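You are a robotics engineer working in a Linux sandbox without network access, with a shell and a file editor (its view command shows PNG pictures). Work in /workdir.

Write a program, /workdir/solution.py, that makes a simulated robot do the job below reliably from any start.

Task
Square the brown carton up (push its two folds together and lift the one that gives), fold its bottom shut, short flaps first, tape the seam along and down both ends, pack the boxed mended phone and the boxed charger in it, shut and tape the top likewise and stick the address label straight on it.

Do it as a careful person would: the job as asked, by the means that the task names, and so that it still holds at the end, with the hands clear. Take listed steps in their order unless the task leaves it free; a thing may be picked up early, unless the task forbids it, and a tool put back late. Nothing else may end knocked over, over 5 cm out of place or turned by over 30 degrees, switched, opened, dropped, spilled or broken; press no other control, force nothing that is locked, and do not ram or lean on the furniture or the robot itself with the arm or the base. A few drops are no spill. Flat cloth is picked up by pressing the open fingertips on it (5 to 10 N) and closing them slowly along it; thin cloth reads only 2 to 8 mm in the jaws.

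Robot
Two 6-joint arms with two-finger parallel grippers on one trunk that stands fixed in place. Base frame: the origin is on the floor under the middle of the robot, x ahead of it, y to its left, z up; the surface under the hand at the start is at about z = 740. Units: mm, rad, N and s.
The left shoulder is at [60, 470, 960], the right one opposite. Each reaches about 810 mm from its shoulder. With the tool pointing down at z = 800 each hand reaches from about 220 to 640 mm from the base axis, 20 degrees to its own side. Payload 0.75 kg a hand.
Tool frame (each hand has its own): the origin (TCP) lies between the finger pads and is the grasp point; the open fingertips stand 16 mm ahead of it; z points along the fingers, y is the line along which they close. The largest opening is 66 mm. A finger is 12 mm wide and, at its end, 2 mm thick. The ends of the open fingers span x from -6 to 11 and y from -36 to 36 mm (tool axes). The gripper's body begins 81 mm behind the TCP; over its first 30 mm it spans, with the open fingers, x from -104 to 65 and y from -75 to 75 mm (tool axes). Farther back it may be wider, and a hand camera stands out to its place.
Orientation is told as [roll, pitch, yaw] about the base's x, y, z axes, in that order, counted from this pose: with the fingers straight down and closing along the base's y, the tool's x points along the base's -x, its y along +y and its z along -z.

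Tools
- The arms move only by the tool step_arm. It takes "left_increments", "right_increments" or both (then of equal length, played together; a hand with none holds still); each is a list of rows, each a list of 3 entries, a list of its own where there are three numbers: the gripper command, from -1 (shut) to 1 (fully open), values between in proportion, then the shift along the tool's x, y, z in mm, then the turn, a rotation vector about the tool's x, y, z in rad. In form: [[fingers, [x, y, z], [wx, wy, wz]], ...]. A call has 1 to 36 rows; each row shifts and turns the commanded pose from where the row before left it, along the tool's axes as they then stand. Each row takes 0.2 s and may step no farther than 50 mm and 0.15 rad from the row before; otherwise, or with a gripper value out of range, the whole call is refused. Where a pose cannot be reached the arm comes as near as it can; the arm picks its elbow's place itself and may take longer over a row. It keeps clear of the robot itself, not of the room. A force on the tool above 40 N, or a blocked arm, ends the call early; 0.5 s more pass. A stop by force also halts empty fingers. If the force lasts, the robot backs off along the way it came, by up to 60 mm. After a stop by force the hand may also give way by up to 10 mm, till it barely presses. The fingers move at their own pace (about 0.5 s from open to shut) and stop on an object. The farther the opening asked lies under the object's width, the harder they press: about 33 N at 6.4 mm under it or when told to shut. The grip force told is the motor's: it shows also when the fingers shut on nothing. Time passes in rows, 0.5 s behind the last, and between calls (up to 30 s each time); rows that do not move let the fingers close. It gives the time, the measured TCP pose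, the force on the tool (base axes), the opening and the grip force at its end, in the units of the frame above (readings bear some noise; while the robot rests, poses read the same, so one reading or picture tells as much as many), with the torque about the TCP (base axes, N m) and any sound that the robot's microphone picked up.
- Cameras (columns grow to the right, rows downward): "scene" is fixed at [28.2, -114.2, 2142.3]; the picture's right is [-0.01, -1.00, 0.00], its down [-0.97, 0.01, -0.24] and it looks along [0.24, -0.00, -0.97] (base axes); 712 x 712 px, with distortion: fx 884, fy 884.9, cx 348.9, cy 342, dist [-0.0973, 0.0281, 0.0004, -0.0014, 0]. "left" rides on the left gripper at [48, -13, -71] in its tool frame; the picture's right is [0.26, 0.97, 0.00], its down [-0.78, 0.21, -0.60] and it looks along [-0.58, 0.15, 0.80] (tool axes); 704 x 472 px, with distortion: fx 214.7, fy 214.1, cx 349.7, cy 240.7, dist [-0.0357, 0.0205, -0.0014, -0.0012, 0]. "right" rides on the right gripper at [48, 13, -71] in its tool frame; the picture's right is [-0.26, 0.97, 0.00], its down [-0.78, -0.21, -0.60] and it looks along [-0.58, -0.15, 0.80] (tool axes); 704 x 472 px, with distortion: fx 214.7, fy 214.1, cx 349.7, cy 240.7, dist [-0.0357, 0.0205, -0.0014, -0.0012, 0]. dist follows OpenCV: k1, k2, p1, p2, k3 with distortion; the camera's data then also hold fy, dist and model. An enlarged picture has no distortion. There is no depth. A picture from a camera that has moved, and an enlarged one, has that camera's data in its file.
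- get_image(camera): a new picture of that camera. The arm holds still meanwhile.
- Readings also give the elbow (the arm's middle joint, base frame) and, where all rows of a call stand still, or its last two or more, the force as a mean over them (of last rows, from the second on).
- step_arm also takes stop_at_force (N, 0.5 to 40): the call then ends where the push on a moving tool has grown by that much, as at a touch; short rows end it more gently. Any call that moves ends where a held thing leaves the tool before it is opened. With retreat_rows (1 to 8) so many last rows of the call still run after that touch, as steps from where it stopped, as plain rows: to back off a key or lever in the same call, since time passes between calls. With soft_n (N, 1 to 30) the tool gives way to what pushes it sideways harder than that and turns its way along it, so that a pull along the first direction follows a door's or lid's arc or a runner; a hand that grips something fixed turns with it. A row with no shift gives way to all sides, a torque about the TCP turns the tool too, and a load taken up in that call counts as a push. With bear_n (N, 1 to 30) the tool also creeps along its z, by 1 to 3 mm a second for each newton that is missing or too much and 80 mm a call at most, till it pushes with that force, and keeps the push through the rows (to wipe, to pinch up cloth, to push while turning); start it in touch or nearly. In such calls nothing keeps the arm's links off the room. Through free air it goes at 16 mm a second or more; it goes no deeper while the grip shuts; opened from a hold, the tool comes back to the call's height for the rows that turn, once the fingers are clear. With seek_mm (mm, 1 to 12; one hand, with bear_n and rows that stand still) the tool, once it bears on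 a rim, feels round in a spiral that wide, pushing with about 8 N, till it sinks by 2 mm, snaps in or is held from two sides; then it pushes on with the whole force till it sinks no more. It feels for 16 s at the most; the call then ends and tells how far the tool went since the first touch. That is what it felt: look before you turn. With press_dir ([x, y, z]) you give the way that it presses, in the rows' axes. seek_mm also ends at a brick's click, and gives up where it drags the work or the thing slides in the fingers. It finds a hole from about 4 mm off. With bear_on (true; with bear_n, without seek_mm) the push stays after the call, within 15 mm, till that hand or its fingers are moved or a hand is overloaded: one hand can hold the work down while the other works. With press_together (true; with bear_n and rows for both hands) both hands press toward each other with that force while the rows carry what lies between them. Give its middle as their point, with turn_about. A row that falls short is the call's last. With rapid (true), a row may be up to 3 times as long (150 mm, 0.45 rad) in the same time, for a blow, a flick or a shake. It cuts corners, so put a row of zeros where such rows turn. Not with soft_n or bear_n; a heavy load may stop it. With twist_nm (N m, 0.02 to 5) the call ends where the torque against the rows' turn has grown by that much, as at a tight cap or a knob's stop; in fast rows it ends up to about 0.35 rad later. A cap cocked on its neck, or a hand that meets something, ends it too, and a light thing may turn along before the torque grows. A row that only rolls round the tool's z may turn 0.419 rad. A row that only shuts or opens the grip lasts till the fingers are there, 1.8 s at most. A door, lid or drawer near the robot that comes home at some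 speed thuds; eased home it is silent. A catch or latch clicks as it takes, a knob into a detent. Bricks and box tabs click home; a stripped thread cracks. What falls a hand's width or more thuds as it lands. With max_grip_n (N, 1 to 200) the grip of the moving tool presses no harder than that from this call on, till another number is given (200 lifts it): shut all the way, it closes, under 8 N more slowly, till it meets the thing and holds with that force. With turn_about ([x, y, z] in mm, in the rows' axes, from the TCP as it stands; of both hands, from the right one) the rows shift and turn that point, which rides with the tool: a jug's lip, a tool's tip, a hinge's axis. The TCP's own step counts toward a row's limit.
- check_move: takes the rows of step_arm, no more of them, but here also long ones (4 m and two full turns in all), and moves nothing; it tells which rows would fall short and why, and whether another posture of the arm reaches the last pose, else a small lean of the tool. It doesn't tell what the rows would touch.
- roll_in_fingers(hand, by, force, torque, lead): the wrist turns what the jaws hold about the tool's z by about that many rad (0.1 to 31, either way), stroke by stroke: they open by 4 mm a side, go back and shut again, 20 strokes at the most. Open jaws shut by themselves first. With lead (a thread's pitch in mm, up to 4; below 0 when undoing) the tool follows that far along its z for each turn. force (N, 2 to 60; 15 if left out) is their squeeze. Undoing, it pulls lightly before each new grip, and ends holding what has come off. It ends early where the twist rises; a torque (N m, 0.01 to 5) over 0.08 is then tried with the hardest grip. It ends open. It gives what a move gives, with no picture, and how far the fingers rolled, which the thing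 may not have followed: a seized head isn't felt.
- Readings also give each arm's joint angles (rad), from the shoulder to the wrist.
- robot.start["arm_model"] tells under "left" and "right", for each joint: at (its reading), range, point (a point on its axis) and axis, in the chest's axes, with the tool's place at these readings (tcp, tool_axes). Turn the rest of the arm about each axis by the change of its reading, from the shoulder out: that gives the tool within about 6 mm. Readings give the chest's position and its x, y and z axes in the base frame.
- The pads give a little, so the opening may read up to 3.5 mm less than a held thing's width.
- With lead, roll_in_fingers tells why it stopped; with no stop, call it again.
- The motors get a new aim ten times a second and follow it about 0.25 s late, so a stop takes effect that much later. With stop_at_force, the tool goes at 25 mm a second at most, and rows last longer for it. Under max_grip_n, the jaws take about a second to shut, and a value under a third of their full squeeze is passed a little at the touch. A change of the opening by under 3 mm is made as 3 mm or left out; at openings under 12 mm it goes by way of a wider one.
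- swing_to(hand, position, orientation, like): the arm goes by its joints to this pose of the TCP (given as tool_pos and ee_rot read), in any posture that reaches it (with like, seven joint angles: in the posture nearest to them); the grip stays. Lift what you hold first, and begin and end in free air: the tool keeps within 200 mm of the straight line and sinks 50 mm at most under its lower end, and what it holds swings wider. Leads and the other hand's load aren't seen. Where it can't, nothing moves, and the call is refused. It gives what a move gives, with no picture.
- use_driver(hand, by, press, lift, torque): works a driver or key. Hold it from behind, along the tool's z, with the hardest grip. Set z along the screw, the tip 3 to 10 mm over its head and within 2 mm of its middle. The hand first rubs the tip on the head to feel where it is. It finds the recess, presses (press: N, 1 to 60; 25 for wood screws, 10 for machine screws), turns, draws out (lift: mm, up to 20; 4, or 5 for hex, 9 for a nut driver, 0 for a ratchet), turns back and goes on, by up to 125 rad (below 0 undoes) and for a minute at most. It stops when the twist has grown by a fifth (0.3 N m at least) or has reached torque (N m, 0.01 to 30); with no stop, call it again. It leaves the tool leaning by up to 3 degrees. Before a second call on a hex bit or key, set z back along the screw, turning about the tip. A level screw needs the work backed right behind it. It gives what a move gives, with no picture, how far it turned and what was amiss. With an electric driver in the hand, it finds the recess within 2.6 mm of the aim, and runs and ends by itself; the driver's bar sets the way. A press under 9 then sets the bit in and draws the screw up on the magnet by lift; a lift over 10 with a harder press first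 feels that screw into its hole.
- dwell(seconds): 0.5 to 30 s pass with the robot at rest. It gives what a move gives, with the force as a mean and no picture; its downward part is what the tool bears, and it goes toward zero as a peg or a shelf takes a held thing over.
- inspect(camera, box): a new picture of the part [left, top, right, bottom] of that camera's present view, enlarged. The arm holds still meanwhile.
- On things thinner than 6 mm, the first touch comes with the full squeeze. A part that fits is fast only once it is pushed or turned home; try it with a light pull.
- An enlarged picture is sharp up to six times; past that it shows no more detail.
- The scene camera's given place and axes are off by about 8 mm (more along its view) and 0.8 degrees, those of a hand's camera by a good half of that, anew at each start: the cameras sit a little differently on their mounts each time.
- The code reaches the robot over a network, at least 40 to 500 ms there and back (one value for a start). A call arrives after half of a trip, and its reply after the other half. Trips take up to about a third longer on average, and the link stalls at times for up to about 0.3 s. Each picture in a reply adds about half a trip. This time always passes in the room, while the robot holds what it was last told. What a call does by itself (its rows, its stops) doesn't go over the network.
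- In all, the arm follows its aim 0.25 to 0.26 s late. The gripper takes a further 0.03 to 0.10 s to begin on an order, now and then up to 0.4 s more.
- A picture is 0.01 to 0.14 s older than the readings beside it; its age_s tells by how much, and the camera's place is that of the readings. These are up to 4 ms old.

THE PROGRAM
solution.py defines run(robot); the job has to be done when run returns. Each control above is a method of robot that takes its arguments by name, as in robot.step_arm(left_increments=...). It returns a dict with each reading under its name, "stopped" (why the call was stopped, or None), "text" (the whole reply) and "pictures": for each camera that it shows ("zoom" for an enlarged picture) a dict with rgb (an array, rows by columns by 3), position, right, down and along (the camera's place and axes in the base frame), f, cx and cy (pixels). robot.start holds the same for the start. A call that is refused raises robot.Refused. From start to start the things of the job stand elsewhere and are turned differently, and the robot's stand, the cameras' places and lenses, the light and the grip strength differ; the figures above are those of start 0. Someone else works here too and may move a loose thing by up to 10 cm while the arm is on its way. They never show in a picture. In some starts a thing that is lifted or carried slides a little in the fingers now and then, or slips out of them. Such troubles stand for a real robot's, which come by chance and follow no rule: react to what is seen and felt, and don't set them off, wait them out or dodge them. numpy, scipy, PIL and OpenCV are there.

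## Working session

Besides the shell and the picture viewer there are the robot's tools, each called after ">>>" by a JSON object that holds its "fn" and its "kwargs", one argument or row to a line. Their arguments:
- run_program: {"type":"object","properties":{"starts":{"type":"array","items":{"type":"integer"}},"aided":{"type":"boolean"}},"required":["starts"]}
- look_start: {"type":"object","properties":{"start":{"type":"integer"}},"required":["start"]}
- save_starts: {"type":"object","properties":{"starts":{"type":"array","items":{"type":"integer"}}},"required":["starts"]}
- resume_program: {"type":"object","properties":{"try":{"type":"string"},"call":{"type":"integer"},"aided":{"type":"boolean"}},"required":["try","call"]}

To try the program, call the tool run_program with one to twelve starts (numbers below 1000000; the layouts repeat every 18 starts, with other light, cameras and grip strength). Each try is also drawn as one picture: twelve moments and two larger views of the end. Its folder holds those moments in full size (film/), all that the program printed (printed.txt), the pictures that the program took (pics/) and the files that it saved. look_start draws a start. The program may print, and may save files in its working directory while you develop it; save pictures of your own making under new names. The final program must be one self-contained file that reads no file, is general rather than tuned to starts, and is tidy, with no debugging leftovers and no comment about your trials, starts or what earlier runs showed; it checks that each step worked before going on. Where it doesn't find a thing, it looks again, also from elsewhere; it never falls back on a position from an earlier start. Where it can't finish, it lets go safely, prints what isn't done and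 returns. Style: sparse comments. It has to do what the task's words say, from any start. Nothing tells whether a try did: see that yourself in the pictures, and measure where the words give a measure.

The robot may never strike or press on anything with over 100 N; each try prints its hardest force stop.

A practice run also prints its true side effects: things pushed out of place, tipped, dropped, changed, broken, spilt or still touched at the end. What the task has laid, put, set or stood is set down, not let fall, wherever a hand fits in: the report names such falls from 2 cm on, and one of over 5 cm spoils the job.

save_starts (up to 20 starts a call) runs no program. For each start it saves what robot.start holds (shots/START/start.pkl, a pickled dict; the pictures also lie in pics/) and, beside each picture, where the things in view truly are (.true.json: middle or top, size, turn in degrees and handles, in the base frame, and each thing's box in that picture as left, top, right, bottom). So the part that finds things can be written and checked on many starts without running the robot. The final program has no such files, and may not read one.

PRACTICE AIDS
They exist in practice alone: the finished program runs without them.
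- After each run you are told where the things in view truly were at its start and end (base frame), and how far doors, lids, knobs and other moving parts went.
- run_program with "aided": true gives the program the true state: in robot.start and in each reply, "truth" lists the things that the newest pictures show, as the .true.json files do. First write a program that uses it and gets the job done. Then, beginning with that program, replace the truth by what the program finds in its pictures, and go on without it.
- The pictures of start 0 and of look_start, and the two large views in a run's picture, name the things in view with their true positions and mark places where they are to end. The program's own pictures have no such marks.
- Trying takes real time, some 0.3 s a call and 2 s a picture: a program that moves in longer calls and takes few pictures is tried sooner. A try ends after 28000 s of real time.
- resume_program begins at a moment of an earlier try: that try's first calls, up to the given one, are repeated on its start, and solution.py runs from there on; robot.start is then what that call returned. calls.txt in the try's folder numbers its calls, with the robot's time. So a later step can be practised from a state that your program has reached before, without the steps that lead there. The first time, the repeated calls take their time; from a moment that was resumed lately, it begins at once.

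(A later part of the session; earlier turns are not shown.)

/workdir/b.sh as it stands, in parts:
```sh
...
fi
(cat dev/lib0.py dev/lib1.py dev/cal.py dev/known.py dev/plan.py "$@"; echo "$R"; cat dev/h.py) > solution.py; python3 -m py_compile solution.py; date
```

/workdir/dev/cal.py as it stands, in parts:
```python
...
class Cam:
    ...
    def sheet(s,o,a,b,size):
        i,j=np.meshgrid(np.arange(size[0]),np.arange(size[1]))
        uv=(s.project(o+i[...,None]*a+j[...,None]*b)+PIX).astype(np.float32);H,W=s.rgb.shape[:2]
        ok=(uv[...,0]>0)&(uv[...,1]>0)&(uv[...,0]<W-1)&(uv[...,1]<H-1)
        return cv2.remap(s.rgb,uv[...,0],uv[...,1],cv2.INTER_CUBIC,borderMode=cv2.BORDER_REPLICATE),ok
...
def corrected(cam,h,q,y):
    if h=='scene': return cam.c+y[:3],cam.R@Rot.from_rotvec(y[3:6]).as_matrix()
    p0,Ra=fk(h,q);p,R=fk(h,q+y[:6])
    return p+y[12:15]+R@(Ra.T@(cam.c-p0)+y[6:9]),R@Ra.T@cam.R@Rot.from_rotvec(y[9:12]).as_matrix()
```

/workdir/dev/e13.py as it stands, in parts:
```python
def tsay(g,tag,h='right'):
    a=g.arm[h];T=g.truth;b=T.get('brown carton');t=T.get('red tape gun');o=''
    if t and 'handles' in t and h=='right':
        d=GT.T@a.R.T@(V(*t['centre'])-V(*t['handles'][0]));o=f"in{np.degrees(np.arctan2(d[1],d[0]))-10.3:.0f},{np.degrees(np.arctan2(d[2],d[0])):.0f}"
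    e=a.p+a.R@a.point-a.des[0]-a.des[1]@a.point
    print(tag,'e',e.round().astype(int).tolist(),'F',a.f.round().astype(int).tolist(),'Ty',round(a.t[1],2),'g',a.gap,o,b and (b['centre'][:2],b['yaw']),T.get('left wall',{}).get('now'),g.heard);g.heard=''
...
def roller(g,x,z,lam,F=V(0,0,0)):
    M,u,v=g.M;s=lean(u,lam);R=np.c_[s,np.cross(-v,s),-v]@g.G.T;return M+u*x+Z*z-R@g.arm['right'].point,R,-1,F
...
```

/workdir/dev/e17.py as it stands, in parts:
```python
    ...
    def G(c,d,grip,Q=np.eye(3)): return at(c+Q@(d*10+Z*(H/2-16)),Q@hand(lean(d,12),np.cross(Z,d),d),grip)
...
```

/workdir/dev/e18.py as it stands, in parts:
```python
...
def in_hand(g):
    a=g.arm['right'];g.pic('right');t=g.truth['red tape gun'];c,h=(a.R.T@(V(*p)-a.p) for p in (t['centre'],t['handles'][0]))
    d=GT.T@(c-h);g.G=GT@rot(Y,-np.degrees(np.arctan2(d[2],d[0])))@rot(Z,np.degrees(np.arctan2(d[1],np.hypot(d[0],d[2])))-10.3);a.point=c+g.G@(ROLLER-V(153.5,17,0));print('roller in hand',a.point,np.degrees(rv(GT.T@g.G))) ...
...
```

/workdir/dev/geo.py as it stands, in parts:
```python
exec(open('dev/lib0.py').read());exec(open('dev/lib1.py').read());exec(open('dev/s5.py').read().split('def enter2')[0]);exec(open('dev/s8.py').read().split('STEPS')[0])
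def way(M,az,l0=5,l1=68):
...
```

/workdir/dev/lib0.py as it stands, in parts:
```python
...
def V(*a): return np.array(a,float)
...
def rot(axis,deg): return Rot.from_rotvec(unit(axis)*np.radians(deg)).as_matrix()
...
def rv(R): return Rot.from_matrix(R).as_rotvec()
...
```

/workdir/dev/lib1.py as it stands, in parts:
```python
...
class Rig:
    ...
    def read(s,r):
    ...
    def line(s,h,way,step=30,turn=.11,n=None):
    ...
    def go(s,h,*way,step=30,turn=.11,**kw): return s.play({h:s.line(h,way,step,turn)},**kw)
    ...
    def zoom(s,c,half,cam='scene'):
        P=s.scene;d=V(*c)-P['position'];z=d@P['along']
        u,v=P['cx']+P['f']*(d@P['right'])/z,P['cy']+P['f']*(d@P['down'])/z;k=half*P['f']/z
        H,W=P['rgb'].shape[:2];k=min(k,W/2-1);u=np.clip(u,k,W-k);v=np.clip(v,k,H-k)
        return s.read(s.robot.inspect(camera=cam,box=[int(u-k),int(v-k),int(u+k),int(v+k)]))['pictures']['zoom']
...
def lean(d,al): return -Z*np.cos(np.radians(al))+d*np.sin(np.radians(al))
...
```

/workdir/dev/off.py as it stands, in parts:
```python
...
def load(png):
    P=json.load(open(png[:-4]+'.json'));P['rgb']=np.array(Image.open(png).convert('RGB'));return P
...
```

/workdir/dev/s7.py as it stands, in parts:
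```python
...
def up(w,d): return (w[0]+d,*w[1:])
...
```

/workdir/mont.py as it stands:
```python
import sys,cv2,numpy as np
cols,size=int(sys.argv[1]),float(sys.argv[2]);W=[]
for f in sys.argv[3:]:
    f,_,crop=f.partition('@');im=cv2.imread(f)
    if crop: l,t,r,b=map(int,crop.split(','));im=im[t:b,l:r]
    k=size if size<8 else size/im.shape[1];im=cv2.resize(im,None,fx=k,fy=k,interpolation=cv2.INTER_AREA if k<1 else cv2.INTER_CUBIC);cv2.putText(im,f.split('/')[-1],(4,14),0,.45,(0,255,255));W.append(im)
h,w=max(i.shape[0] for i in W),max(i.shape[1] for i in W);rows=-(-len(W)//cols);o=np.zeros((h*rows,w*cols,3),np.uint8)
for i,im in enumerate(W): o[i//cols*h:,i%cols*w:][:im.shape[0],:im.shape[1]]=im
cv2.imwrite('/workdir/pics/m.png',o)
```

```bash
cd /workdir && python3 - <<'E'
exec(open('dev/lib0.py').read());exec(open('dev/lib1.py').read());exec(open('dev/cal.py').read())
P,x,o,Q=pickle.load(open('runs/057_start17/gun0.pkl','rb'));c=Cam(P);c.c,c.R=corrected(c,'scene',0,x[30:]);W=[]
for n in (25,-27):
    im,ok=c.sheet(o+Q@V(220,50,n),Q@V(.16,0,0),Q@V(0,-.16,0),(640,700));im=im[...,::-1].copy()
    for s in range(220,330,10): cv2.line(im,(int((s-220)/.16),0),(int((s-220)/.16),12),(0,0,0));cv2.putText(im,str(s),(int((s-220)/.16)-10,25),0,.4,(0,0,0))
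    for t in range(-60,50,10): cv2.putText(im,'-- '+str(t),(0,int((50-t)/.16)+4),0,.4,(0,0,0))
    cv2.circle(im,(int(75/.16),int(83.5/.16)),75,(0,255,0));cv2.circle(im,(int(61.5/.16),int(56.5/.16)),4,(0,255,0));W.append(im)
cv2.imwrite('pics/m.png',np.hstack(W))
E
```

```text
(no output)
```

View /workdir/pics/m.png

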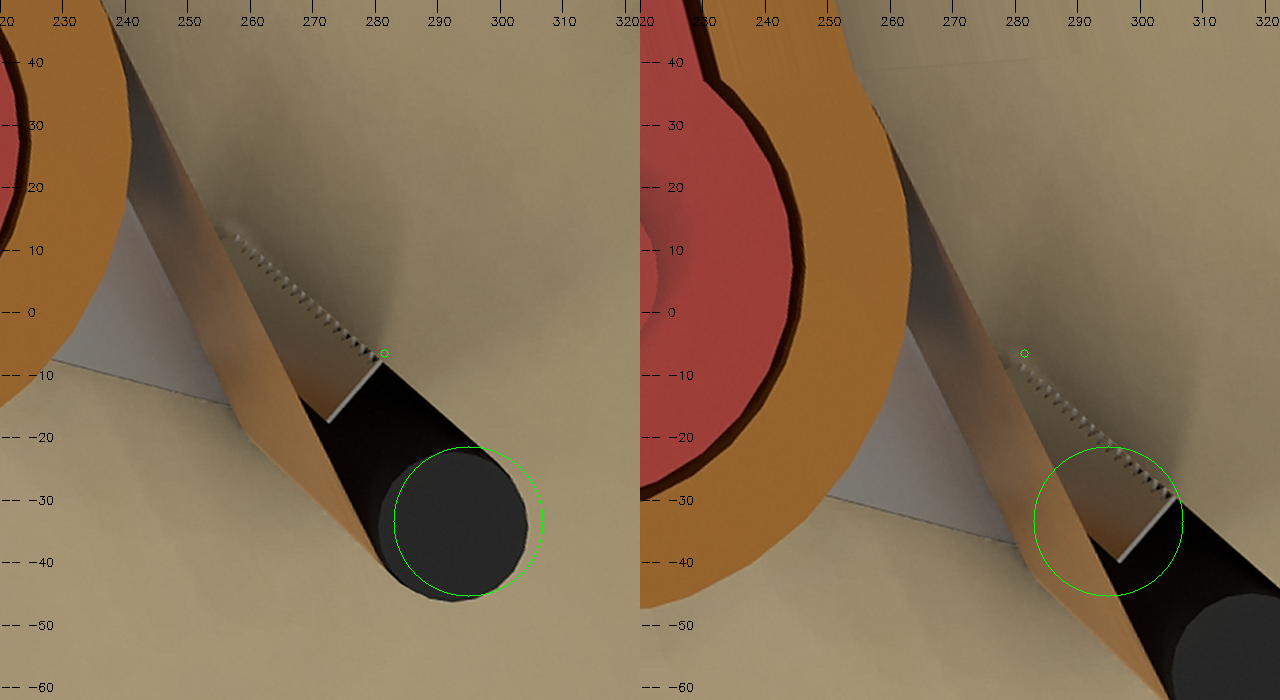

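```bash
cd /workdir && cat > dev/e19.py <<'E'
def wsay(g,tag):
    a=g.arm['right'];print('   er',np.degrees(rv(a.R@a.des[1].T)),'T',a.t.round(2).tolist(),'dq',np.degrees(a.q-a.qd),end=' ');tsay(g,tag)
def near(g):
    M,u,v=g.M;a=g.arm['right'];T=lambda *k:roller(g,*k);in_hand(g)
    for x,lam in ((-10,12),(-50,16),(-80,20),(-108,22)): g.go('right',T(x,15.6,lam,-Z*7),step=8,turn=.05)
    g.go('right',T(-108,17,22),T(-122,17,45),T(-131,3,66),T(-131,-9,66),step=5,turn=.07);wsay(g,'corner');in_hand(g)
    for x in (-129,-126): g.go('right',T(x,-9,66,u*6));wsay(g,f'push{x}')
    for z,lam in ((-16,66),(-24,65),(-32,63),(-40,60),(-46,57),(-52,54)): g.go('right',T(x,z,lam,u*6),step=5);wsay(g,f'z{z}')
    g.wall=x
STEPS=[near,cut,more]
E
F="dev/s1.py dev/s3.py dev/s4.py dev/s5.py dev/s7.py dev/s8.py dev/e13.py dev/e16.py dev/e17.py dev/e18.py"; ./b.sh -r 056 near near $F dev/e19.py
```

```text
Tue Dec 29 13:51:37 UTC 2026call 433
```

>>> {"fn": "resume_program", "kwargs": {
  "try": "056_start17",
  "call": 433,
  "aided": true
}}

```text
start 17: the program ran to its end; ended at 946 s after 41 calls; force stops 0; side effects: ship gun is still touched; picture: runs/058_start17/film.png
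truly, at the start (base frame, mm): brown carton middle [435.0, -138.0, 742.0], turned -92.0 degrees; boxed mended phone middle [252.0, 91.0, 765.0], turned -98.0 degrees; brown carton inside top [390.0, -136.0, 818.0], turned -92.0 degrees; boxed charger middle [347.0, 77.0, 755.0], turned 167.0 degrees; address label middle [523.0, 110.0, 815.0], turned -62.0 degrees; brown carton back wall middle [430.0, -288.0, 751.0], turned to 178.0 degrees (shut 90.0, open 0.0); brown carton back bottom flap middle [341.0, -285.0, 751.0], turned to 0.0 degrees (shut 90.0, open 0.0); brown carton back top flap middle [518.0, -291.0, 751.0], turned to 0.0 degrees (shut 90.0, open 0.0); brown carton front bottom flap middle [346.0, -135.0, 742.0], turned to 0.0 degrees (shut 90.0, open 0.0); brown carton left wall middle [436.0, -103.0, 748.0], turned to 2.0 degrees (shut 90.0, open 0.0); brown carton left bottom flap middle [351.0, -100.0, 748.0], turned to 0.0 degrees (shut 90.0, open 0.0); brown carton front top flap middle [523.0, -141.0, 742.0], turned to 0.0 degrees (shut 90.0, open 0.0); brown carton left top flap middle [521.0, -106.0, 748.0], turned to 0.0 degrees (shut 90.0, open 0.0); label feeder middle [546.0, 122.0, 777.0], turned -62.0 degrees; red tape gun middle [394.0, -521.0, 769.0], turned 10.0 degrees; leaflet middle [716.0, -282.0, 873.0], turned -97.0 degrees
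truly, at the end (base frame, mm): brown carton middle [392.0, -230.0, 792.0], turned -178.0 degrees; boxed mended phone middle [400.0, -156.0, 770.0], turned -88.0 degrees; brown carton inside top [389.0, -154.0, 748.0], turned -178.0 degrees; boxed charger middle [345.0, -155.0, 762.0], turned 92.0 degrees; address label middle [524.0, 110.0, 815.0], turned -62.0 degrees; brown carton back top flap middle [381.0, -115.0, 843.0], turned to 90.4 degrees (shut 90.0, open 0.0); red tape gun middle [166.0, -162.0, 1017.0], turned -1.0 degrees; brown carton right top flap middle [312.0, -155.0, 836.0], turned to 94.1 degrees (shut 90.0, open 0.0); brown carton back wall middle [380.0, -77.0, 792.0], turned to 92.6 degrees (shut 90.0, open 0.0); brown carton front top flap middle [391.0, -192.0, 843.0], turned to 90.3 degrees (shut 90.0, open 0.0); brown carton left top flap middle [460.0, -152.0, 837.0], turned to 93.0 degrees (shut 90.0, open 0.0); brown carton right wall middle [274.0, -158.0, 792.0], turned to 87.4 degrees (shut 90.0, open 0.0); brown carton right bottom flap middle [312.0, -155.0, 745.0], turned to 89.7 degrees (shut 90.0, open 0.0); brown carton left wall middle [498.0, -149.0, 792.0], turned to 87.4 degrees (shut 90.0, open 0.0); brown carton front bottom flap middle [391.0, -192.0, 742.0], turned to 90.0 degrees (shut 90.0, open 0.0); label feeder middle [546.0, 122.0, 777.0], turned -62.0 degrees
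truly, parts that move: brown carton back wall turns from 90 (shut) to 0 (open) degrees: 178 at the start, 92.6 to 178 on the way, 92.6 at the end; brown carton back bottom flap turns from 90 (shut) to 0 (open) degrees: 0 at the start, 0 to 90.1 on the way, 90 at the end; brown carton back top flap turns from 90 (shut) to 0 (open) degrees: 0 at the start, -16.7 to 90.4 on the way, 90.4 at the end; brown carton front bottom flap turns from 90 (shut) to 0 (open) degrees: 0 at the start, 0 to 90.1 on the way, 90 at the end; brown carton left wall turns from 90 (shut) to 0 (open) degrees: 2 at the start, 2 to 87.4 on the way, 87.4 at the end; brown carton left bottom flap turns from 90 (shut) to 0 (open) degrees: 0 at the start, 0 to 89.8 on the way, 89.7 at the end; brown carton front top flap turns from 90 (shut) to 0 (open) degrees: 0 at the start, -19.9 to 90.4 on the way, 90.3 at the end; brown carton left top flap turns from 90 (shut) to 0 (open) degrees: 0 at the start, 0 to 93 on the way, 93 at the end
roller in hand [-184.9  -30.9    1.3] [0.  0.8 0.5]
   er [-0.1  1.3  0.1] T [-0.18, 0.33, -0.01] dq [-0.2 -0.7 -0.1 -0.3 -0.8  1.5] corner e [-2, 1, -2] F [-1, -2, 3] Ty 0.33 g 21.7 in1,-2 ([383.0, -236.0], -179.0) 87.4 rip rip rip rip rip rip 
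roller in hand [-186.4  -33.5    4. ] [0.  2.2 0.1]
   er [ 0.5  0.8 -1.1] T [0.16, 0.33, 0.08] dq [ 0.2 -0.5 -0.2  1.4 -0.2  1.1] push-129 e [2, -1, 0] F [0, -2, -13] Ty 0.33 g 21.7 in0,-2 ([383.0, -236.0], -179.0) 87.4 
   er [ 0.3  1.1 -0.7] T [0.16, 0.48, -0.05] dq [ 0.5 -1.3 -0.2  1.2 -1.   1.5] push-126 e [0, 0, 1] F [-3, -2, -12] Ty 0.48 g 21.7 in0,-1 ([383.0, -236.0], -179.0) 87.4 
   er [ 1.5 -0.7  0.1] T [-0.19, -0.04, -0.22] dq [ 0.5 -0.1 -0.1  0.3  1.3 -0.6] z-16 e [0, 4, 7] F [-7, -4, 8] Ty -0.04 g 21.7 in-0,-1 ([383.0, -236.0], -179.0) 87.4 rip 
   er [ 2.  -1.7  0.8] T [-0.1, -0.49, -0.18] dq [ 1.  -0.5 -0.2  0.1  1.3 -1.4] z-24 e [-1, 8, 12] F [-9, -3, 10] Ty -0.49 g 21.7 in1,0 ([384.0, -236.0], -179.0) 87.4 
   er [ 2.4 -3.   2. ] T [-0.08, -0.66, -0.15] dq [ 1.2 -0.9 -0.4 -0.8  1.1 -2.6] z-32 e [-2, 13, 18] F [-14, -2, 13] Ty -0.66 g 21.8 in2,1 ([384.0, -236.0], -179.0) 87.4 
   er [ 3.2 -3.4  2.5] T [0.21, -0.53, -0.17] dq [ 1.6 -2.4 -0.4 -0.9  0.6 -2.3] z-40 e [-4, 17, 25] F [-16, -4, 3] Ty -0.53 g 21.8 in2,3 ([384.0, -236.0], -179.0) 87.4 
   er [ 4.  -4.2  3.4] T [0.26, -0.6, -0.07] dq [ 1.5 -2.2 -0.5 -1.9  1.5 -3. ] z-46 e [-4, 22, 29] F [-19, -3, 7] Ty -0.6 g 22.0 in3,4 ([384.0, -236.0], -179.0) 87.4 
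   er [ 4.  -4.7  3.3] T [0.23, -0.68, 0.0] dq [ 1.8 -2.8 -0.4 -1.6  1.2 -3.1] z-52 e [-3, 22, 31] F [-17, -4, 7] Ty -0.68 g 22.4 in5,4 ([390.0, -234.0], -179.0) 87.4 
lam48 e [-6, 25, 34] F [-21, -3, 12] Ty -0.6 g 22.6 in6,5 ([390.0, -234.0], -179.0) 87.4 
lam44 e [-5, 26, 35] F [-22, -2, 13] Ty -0.44 g 22.7 in6,5 ([394.0, -233.0], -178.0) 87.4 
lam41 e [-2, 28, 38] F [-24, -5, 19] Ty -0.67 g 22.4 in5,5 ([394.0, -233.0], -178.0) 87.4 
lam38 e [0, 29, 41] F [-23, -4, 21] Ty -0.57 g 22.3 in4,6 ([394.0, -233.0], -178.0) 87.4 
lam34 e [2, 30, 43] F [-22, -3, 25] Ty -0.55 g 22.1 in3,6 ([394.0, -233.0], -178.0) 87.4 
lam30 e [6, 30, 46] F [-19, -1, 26] Ty -0.47 g 22.0 in2,6 ([394.0, -233.0], -178.0) 87.4 
away e [-1, 3, 3] F [2, 2, -10] Ty 0.24 g 22.0 in-3,-1 ([394.0, -233.0], -178.0) 87.4
```

```bash
cd /workdir && sed 's/(\[3[0-9.]*, -2[0-9.]*\], -179.0) 87.4//; s/  */ /g' runs/058_start17/printed.txt | head -12
```

```text
roller in hand [-184.9 -30.9 1.3] [0. 0.8 0.5]
 er [-0.1 1.3 0.1] T [-0.18, 0.33, -0.01] dq [-0.2 -0.7 -0.1 -0.3 -0.8 1.5] corner e [-2, 1, -2] F [-1, -2, 3] Ty 0.33 g 21.7 in1,-2 rip rip rip rip rip rip 
roller in hand [-186.4 -33.5 4. ] [0. 2.2 0.1]
 er [ 0.5 0.8 -1.1] T [0.16, 0.33, 0.08] dq [ 0.2 -0.5 -0.2 1.4 -0.2 1.1] push-129 e [2, -1, 0] F [0, -2, -13] Ty 0.33 g 21.7 in0,-2 
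 er [ 0.3 1.1 -0.7] T [0.16, 0.48, -0.05] dq [ 0.5 -1.3 -0.2 1.2 -1. 1.5] push-126 e [0, 0, 1] F [-3, -2, -12] Ty 0.48 g 21.7 in0,-1 
 er [ 1.5 -0.7 0.1] T [-0.19, -0.04, -0.22] dq [ 0.5 -0.1 -0.1 0.3 1.3 -0.6] z-16 e [0, 4, 7] F [-7, -4, 8] Ty -0.04 g 21.7 in-0,-1 rip 
 er [ 2. -1.7 0.8] T [-0.1, -0.49, -0.18] dq [ 1. -0.5 -0.2 0.1 1.3 -1.4] z-24 e [-1, 8, 12] F [-9, -3, 10] Ty -0.49 g 21.7 in1,0 
 er [ 2.4 -3. 2. ] T [-0.08, -0.66, -0.15] dq [ 1.2 -0.9 -0.4 -0.8 1.1 -2.6] z-32 e [-2, 13, 18] F [-14, -2, 13] Ty -0.66 g 21.8 in2,1 
 er [ 3.2 -3.4 2.5] T [0.21, -0.53, -0.17] dq [ 1.6 -2.4 -0.4 -0.9 0.6 -2.3] z-40 e [-4, 17, 25] F [-16, -4, 3] Ty -0.53 g 21.8 in2,3 
 er [ 4. -4.2 3.4] T [0.26, -0.6, -0.07] dq [ 1.5 -2.2 -0.5 -1.9 1.5 -3. ] z-46 e [-4, 22, 29] F [-19, -3, 7] Ty -0.6 g 22.0 in3,4 
 er [ 4. -4.7 3.3] T [0.23, -0.68, 0.0] dq [ 1.8 -2.8 -0.4 -1.6 1.2 -3.1] z-52 e [-3, 22, 31] F [-17, -4, 7] Ty -0.68 g 22.4 in5,4 
lam48 e [-6, 25, 34] F [-21, -3, 12] Ty -0.6 g 22.6 in6,5 
```

```bash
cd /workdir
cat > dev/e19.py <<'E'
def wsay(g,tag):
    a=g.arm['right'];print('er',np.degrees(rv(a.R@a.des[1].T)),end=' ');tsay(g,tag)
def roller(g,x,z,lam,F=V(0,0,0),yaw=0):
    M,u,v=g.M;s=lean(u,lam);R=rot(Z,yaw)@np.c_[s,np.cross(-v,s),-v]@g.G.T;return M+u*x+Z*z-R@g.arm['right'].point,R,-1,F
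def near(g):
    M,u,v=g.M;a=g.arm['right'];T=lambda *k,**w:roller(g,*k,**w);in_hand(g)
    for x,lam in ((-10,12),(-50,16),(-80,20),(-108,22)): g.go('right',T(x,15.6,lam,-Z*7),step=8,turn=.05)
    g.go('right',T(-108,17,22),T(-122,17,45),T(-131,3,66),T(-133,-9,66),step=5,turn=.07);in_hand(g)
    for yaw,z0 in ((6,-9),(0,-28),(0,-9)):
        print('yaw',yaw,'z0',z0);g.go('right',T(-136,z0,64,yaw=yaw),step=5,turn=.05)
        for x in (-129,-126): g.go('right',T(x,z0,64,u*6,yaw=yaw))
        wsay(g,'push')
        for z in (8,16): g.go('right',T(x,z0-z,64,u*6,yaw=yaw),step=5);wsay(g,f'z{z0-z}')
        g.go('right',T(-136,z0-8,64,yaw=yaw),step=5)
    g.wall=x
STEPS=[near,more]
E
F="dev/s1.py dev/s3.py dev/s4.py dev/s5.py dev/s7.py dev/s8.py dev/e13.py dev/e16.py dev/e17.py dev/e18.py"; ./b.sh -r 056 near near $F dev/e19.py
```

```text
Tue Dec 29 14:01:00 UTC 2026call 433
```

>>> {"fn": "resume_program", "kwargs": {
  "try": "056_start17",
  "call": 433,
  "aided": true
}}

```text
start 17: the program ran to its end; ended at 944 s after 40 calls; force stops 0; side effects: ship carton back top is still touched; ship gun is still touched; picture: runs/059_start17/film.png
truly, at the start (base frame, mm): brown carton middle [435.0, -138.0, 742.0], turned -92.0 degrees; boxed mended phone middle [252.0, 91.0, 765.0], turned -98.0 degrees; brown carton inside top [390.0, -136.0, 818.0], turned -92.0 degrees; boxed charger middle [347.0, 77.0, 755.0], turned 167.0 degrees; address label middle [523.0, 110.0, 815.0], turned -62.0 degrees; brown carton back wall middle [430.0, -288.0, 751.0], turned to 178.0 degrees (shut 90.0, open 0.0); brown carton back bottom flap middle [341.0, -285.0, 751.0], turned to 0.0 degrees (shut 90.0, open 0.0); brown carton back top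 flap middle [518.0, -291.0, 751.0], turned to 0.0 degrees (shut 90.0, open 0.0); brown carton front bottom flap middle [346.0, -135.0, 742.0], turned to 0.0 degrees (shut 90.0, open 0.0); brown carton left wall middle [436.0, -103.0, 748.0], turned to 2.0 degrees (shut 90.0, open 0.0); brown carton left bottom flap middle [351.0, -100.0, 748.0], turned to 0.0 degrees (shut 90.0, open 0.0); brown carton front top flap middle [523.0, -141.0, 742.0], turned to 0.0 degrees (shut 90.0, open 0.0); brown carton left top flap middle [521.0, -106.0, 748.0], turned to 0.0 degrees (shut 90.0, open 0.0); label feeder middle [546.0, 122.0, 777.0], turned -62.0 degrees; red tape gun middle [394.0, -521.0, 769.0], turned 10.0 degrees; leaflet middle [716.0, -282.0, 873.0], turned -97.0 degrees
truly, at the end (base frame, mm): brown carton middle [384.0, -236.0, 792.0], turned -179.0 degrees; address label middle [524.0, 110.0, 815.0], turned -62.0 degrees; brown carton back top flap middle [376.0, -121.0, 843.0], turned to 90.4 degrees (shut 90.0, open 0.0); red tape gun middle [138.0, -166.0, 932.0], turned -2.0 degrees; brown carton back wall middle [375.0, -82.0, 792.0], turned to 92.6 degrees (shut 90.0, open 0.0); brown carton right top flap middle [306.0, -158.0, 836.0], turned to 94.1 degrees (shut 90.0, open 0.0); brown carton front top flap middle [383.0, -198.0, 843.0], turned to 90.3 degrees (shut 90.0, open 0.0); brown carton left top flap middle [453.0, -160.0, 837.0], turned to 93.0 degrees (shut 90.0, open 0.0); brown carton right wall middle [268.0, -160.0, 792.0], turned to 87.4 degrees (shut 90.0, open 0.0); brown carton left wall middle [491.0, -158.0, 792.0], turned to 87.4 degrees (shut 90.0, open 0.0); label feeder middle [546.0, 122.0, 777.0], turned -62.0 degrees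; leaflet middle [716.0, -282.0, 873.0], turned -97.0 degrees
truly, parts that move: brown carton back wall turns from 90 (shut) to 0 (open) degrees: 178 at the start, 92.6 to 178 on the way, 92.6 at the end; brown carton back bottom flap turns from 90 (shut) to 0 (open) degrees: 0 at the start, 0 to 0 on the way, 0 at the end; brown carton back top flap turns from 90 (shut) to 0 (open) degrees: 0 at the start, 0 to 90.4 on the way, 90.4 at the end; brown carton front bottom flap turns from 90 (shut) to 0 (open) degrees: 0 at the start, 0 to 0 on the way, 0 at the end; brown carton left wall turns from 90 (shut) to 0 (open) degrees: 2 at the start, 2 to 87.4 on the way, 87.4 at the end; brown carton left bottom flap turns from 90 (shut) to 0 (open) degrees: 0 at the start, 0 to 0 on the way, 0 at the end; brown carton front top flap turns from 90 (shut) to 0 (open) degrees: 0 at the start, 0 to 90.4 on the way, 90.3 at the end; brown carton left top flap turns from 90 (shut) to 0 (open) degrees: 0 at the start, 0 to 93 on the way, 93 at the end
roller in hand [-184.9  -30.9    1.3] [0.  0.8 0.5]
roller in hand [-186.1  -31.8    2.5] [0.  1.7 0.5]
yaw 6 z0 -9
er [ 0.7  0.4 -0.2] push e [1, 2, 3] F [-6, -3, -4] Ty 0.33 g 21.7 in0,-1 ([384.0, -236.0], -179.0) None rip rip rip rip rip rip rip 
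er [ 1.5 -1.3  0.9] z-17 e [0, 7, 10] F [-10, -4, 9] Ty -0.11 g 21.7 in0,0 ([384.0, -236.0], -179.0) None 
er [ 2.1 -2.3  1.5] z-25 e [-1, 10, 16] F [-12, -2, 11] Ty -0.37 g 21.7 in0,1 ([384.0, -236.0], -179.0) None 
yaw 0 z0 -28
er [ 0.5  0.5 -0.3] push e [-1, 1, 2] F [-5, -4, -12] Ty 0.4 g 21.7 in0,1 ([384.0, -236.0], -179.0) None 
er [ 0.5  0.9 -0.2] z-36 e [0, 1, 0] F [-3, -1, 2] Ty 0.41 g 21.7 in-1,0 ([384.0, -236.0], -179.0) None 
er [ 0.5  1.1 -0.1] z-44 e [0, 1, -1] F [-2, -1, 2] Ty 0.45 g 21.7 in0,1 ([384.0, -236.0], -179.0) None 
yaw 0 z0 -9
er [ 1.   0.5 -0.3] push e [2, 3, 3] F [-5, -4, -2] Ty 0.11 g 21.7 in0,1 ([384.0, -236.0], -179.0) None 
er [ 1.7 -1.4  0.6] z-17 e [1, 6, 10] F [-8, -4, 4] Ty -0.22 g 21.7 in-0,2 ([384.0, -236.0], -179.0) None 
er [ 2.1 -2.1  1. ] z-25 e [0, 9, 16] F [-9, -3, 11] Ty -0.39 g 21.7 in1,3 ([384.0, -236.0], -179.0) None
```

```bash
cd /workdir && python3 - <<'E'
s=open('dev/e19.py').read()
i=s.index("    for yaw,z0")
s=s[:i]+'''    g.heard='';g.go('right',T(-133,-18,64),step=5)
    for x in (-128,-124,-121): g.go('right',T(x,-18,64,u*6.5));wsay(g,f'push{x}')
    for z,lam in ((-26,63),(-34,61),(-42,58),(-48,56),(-54,54)): g.go('right',T(x,z,lam,u*6.5),step=5);wsay(g,f'z{z}')
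    g.wall=x
def peek(g):
    M,u,v=g.M;g.go('right',roller(g,-170,-20,40));g.go('right',up(roller(g,-170,20,40),-v*90));g.zoom(M-u*100,110)
STEPS=[near,cut,peek,more]
'''
open('dev/e19.py','w').write(s)
E
F="dev/s1.py dev/s3.py dev/s4.py dev/s5.py dev/s7.py dev/s8.py dev/e13.py dev/e16.py dev/e17.py dev/e18.py"; sed -i "s/g.go('right',roller(g,-170,-20,40));g.go('right',up(roller(g,-170,20,40),-v\*90))/g.go('right',roller(g,-100,80,20),up(roller(g,-20,100,10),-v*200))/" dev/e19.py; ./b.sh -r 056 near near $F dev/e19.py
```

```text
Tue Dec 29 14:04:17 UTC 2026call 433
```

>>> {"fn": "resume_program", "kwargs": {
  "try": "056_start17",
  "call": 433,
  "aided": true
}}

```text
start 17: the program ran to its end; ended at 947 s after 43 calls; force stops 0; side effects: ship gun is still touched; picture: runs/060_start17/film.png
truly, at the start (base frame, mm): brown carton middle [435.0, -138.0, 742.0], turned -92.0 degrees; boxed mended phone middle [252.0, 91.0, 765.0], turned -98.0 degrees; brown carton inside top [390.0, -136.0, 818.0], turned -92.0 degrees; boxed charger middle [347.0, 77.0, 755.0], turned 167.0 degrees; address label middle [523.0, 110.0, 815.0], turned -62.0 degrees; brown carton back wall middle [430.0, -288.0, 751.0], turned to 178.0 degrees (shut 90.0, open 0.0); brown carton back bottom flap middle [341.0, -285.0, 751.0], turned to 0.0 degrees (shut 90.0, open 0.0); brown carton back top flap middle [518.0, -291.0, 751.0], turned to 0.0 degrees (shut 90.0, open 0.0); brown carton front bottom flap middle [346.0, -135.0, 742.0], turned to 0.0 degrees (shut 90.0, open 0.0); brown carton left wall middle [436.0, -103.0, 748.0], turned to 2.0 degrees (shut 90.0, open 0.0); brown carton left bottom flap middle [351.0, -100.0, 748.0],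 turned to 0.0 degrees (shut 90.0, open 0.0); brown carton front top flap middle [523.0, -141.0, 742.0], turned to 0.0 degrees (shut 90.0, open 0.0); brown carton left top flap middle [521.0, -106.0, 748.0], turned to 0.0 degrees (shut 90.0, open 0.0); label feeder middle [546.0, 122.0, 777.0], turned -62.0 degrees; red tape gun middle [394.0, -521.0, 769.0], turned 10.0 degrees; leaflet middle [716.0, -282.0, 873.0], turned -97.0 degrees
truly, at the end (base frame, mm): brown carton middle [384.0, -234.0, 792.0], turned -179.0 degrees; address label middle [524.0, 110.0, 815.0], turned -62.0 degrees; brown carton back top flap middle [375.0, -119.0, 843.0], turned to 90.4 degrees (shut 90.0, open 0.0); red tape gun middle [388.0, -359.0, 1090.0], turned -5.0 degrees; brown carton right top flap middle [306.0, -157.0, 836.0], turned to 94.1 degrees (shut 90.0, open 0.0); brown carton back wall middle [375.0, -81.0, 792.0], turned to 92.5 degrees (shut 90.0, open 0.0); brown carton front top flap middle [383.0, -196.0, 843.0], turned to 90.3 degrees (shut 90.0, open 0.0); brown carton left top flap middle [453.0, -157.0, 837.0], turned to 93.0 degrees (shut 90.0, open 0.0); brown carton right wall middle [268.0, -159.0, 792.0], turned to 87.5 degrees (shut 90.0, open 0.0); brown carton left wall middle [491.0, -155.0, 792.0], turned to 87.5 degrees (shut 90.0, open 0.0); brown carton front bottom flap middle [383.0, -196.0, 742.0], turned to 90.0 degrees (shut 90.0, open 0.0); label feeder middle [546.0, 122.0, 777.0], turned -62.0 degrees; leaflet middle [716.0, -282.0, 873.0], turned -97.0 degrees
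truly, parts that move: brown carton back wall turns from 90 (shut) to 0 (open) degrees: 178 at the start, 92.5 to 178 on the way, 92.5 at the end; brown carton back bottom flap turns from 90 (shut) to 0 (open) degrees: 0 at the start, 0 to 0 on the way, 0 at the end; brown carton back top flap turns from 90 (shut) to 0 (open) degrees: 0 at the start, 0 to 90.4 on the way, 90.4 at the end; brown carton front bottom flap turns from 90 (shut) to 0 (open) degrees: 0 at the start, 0 to 90 on the way, 90 at the end; brown carton left wall turns from 90 (shut) to 0 (open) degrees: 2 at the start, 2 to 87.5 on the way, 87.5 at the end; brown carton left bottom flap turns from 90 (shut) to 0 (open) degrees: 0 at the start, 0 to 0 on the way, 0 at the end; brown carton front top flap turns from 90 (shut) to 0 (open) degrees: 0 at the start, 0 to 90.4 on the way, 90.3 at the end; brown carton left top flap turns from 90 (shut) to 0 (open) degrees: 0 at the start, 0 to 93 on the way, 93 at the end
roller in hand [-184.9  -30.9    1.3] [0.  0.8 0.5]
roller in hand [-187.3  -32.     1.2] [0.  1.2 0.5]
er [-0.   0.9 -0.6] push-128 e [2, 0, -2] F [-3, -2, -6] Ty 0.38 g 21.7 in1,-2 ([383.0, -236.0], -179.0) None 
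er [ 0.1  1.  -0.1] push-124 e [-1, 1, -2] F [-5, -2, -4] Ty 0.47 g 21.7 in0,-1 ([383.0, -236.0], -179.0) None 
er [0.2 1.2 0.2] push-121 e [-4, 2, -2] F [-7, -4, -10] Ty 0.54 g 21.7 in-0,-1 ([383.0, -236.0], -179.0) None rip 
er [ 0.7  1.5 -0.1] z-26 e [-3, 3, -2] F [-6, -1, 3] Ty 0.51 g 21.7 in-1,-1 ([384.0, -236.0], -179.0) None 
er [0.8 1.2 0.3] z-34 e [-3, 4, 0] F [-6, -2, 3] Ty 0.58 g 21.7 in-1,-0 ([384.0, -236.0], -179.0) None 
er [0.  1.4 0.2] z-42 e [-3, 2, -4] F [-6, -3, -2] Ty 0.58 g 21.7 in-1,-1 ([384.0, -236.0], -179.0) None rip 
er [0.3 1.3 0.3] z-48 e [-3, 3, -2] F [-7, -2, 1] Ty 0.6 g 21.7 in-1,-1 ([384.0, -236.0], -179.0) None snap, rip 
er [0.1 1.2 0.1] z-54 e [-3, 2, -2] F [-6, -2, -1] Ty 0.53 g 21.7 in-1,-1 ([384.0, -236.0], -179.0) None 
lam48 e [-3, 1, 0] F [-4, -1, -12] Ty 0.56 g 21.7 in-1,-0 ([384.0, -236.0], -179.0) None 
lam44 e [-3, 2, 0] F [-3, -1, -13] Ty 0.61 g 21.7 in-1,-1 ([384.0, -236.0], -179.0) None 
lam41 e [-3, 3, 1] F [-4, -1, -11] Ty 0.66 g 21.7 in-1,-1 ([384.0, -236.0], -179.0) None snap 
away e [0, 2, 3] F [2, 1, -9] Ty 0.24 g 21.7 in-1,-1 ([384.0, -236.0], -179.0) None
```

```bash
cd /workdir && python3 mont.py 1 700 $(ls runs/060_start17/pics/*zoom.png | tail -1)
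```

```text
(no output)
```

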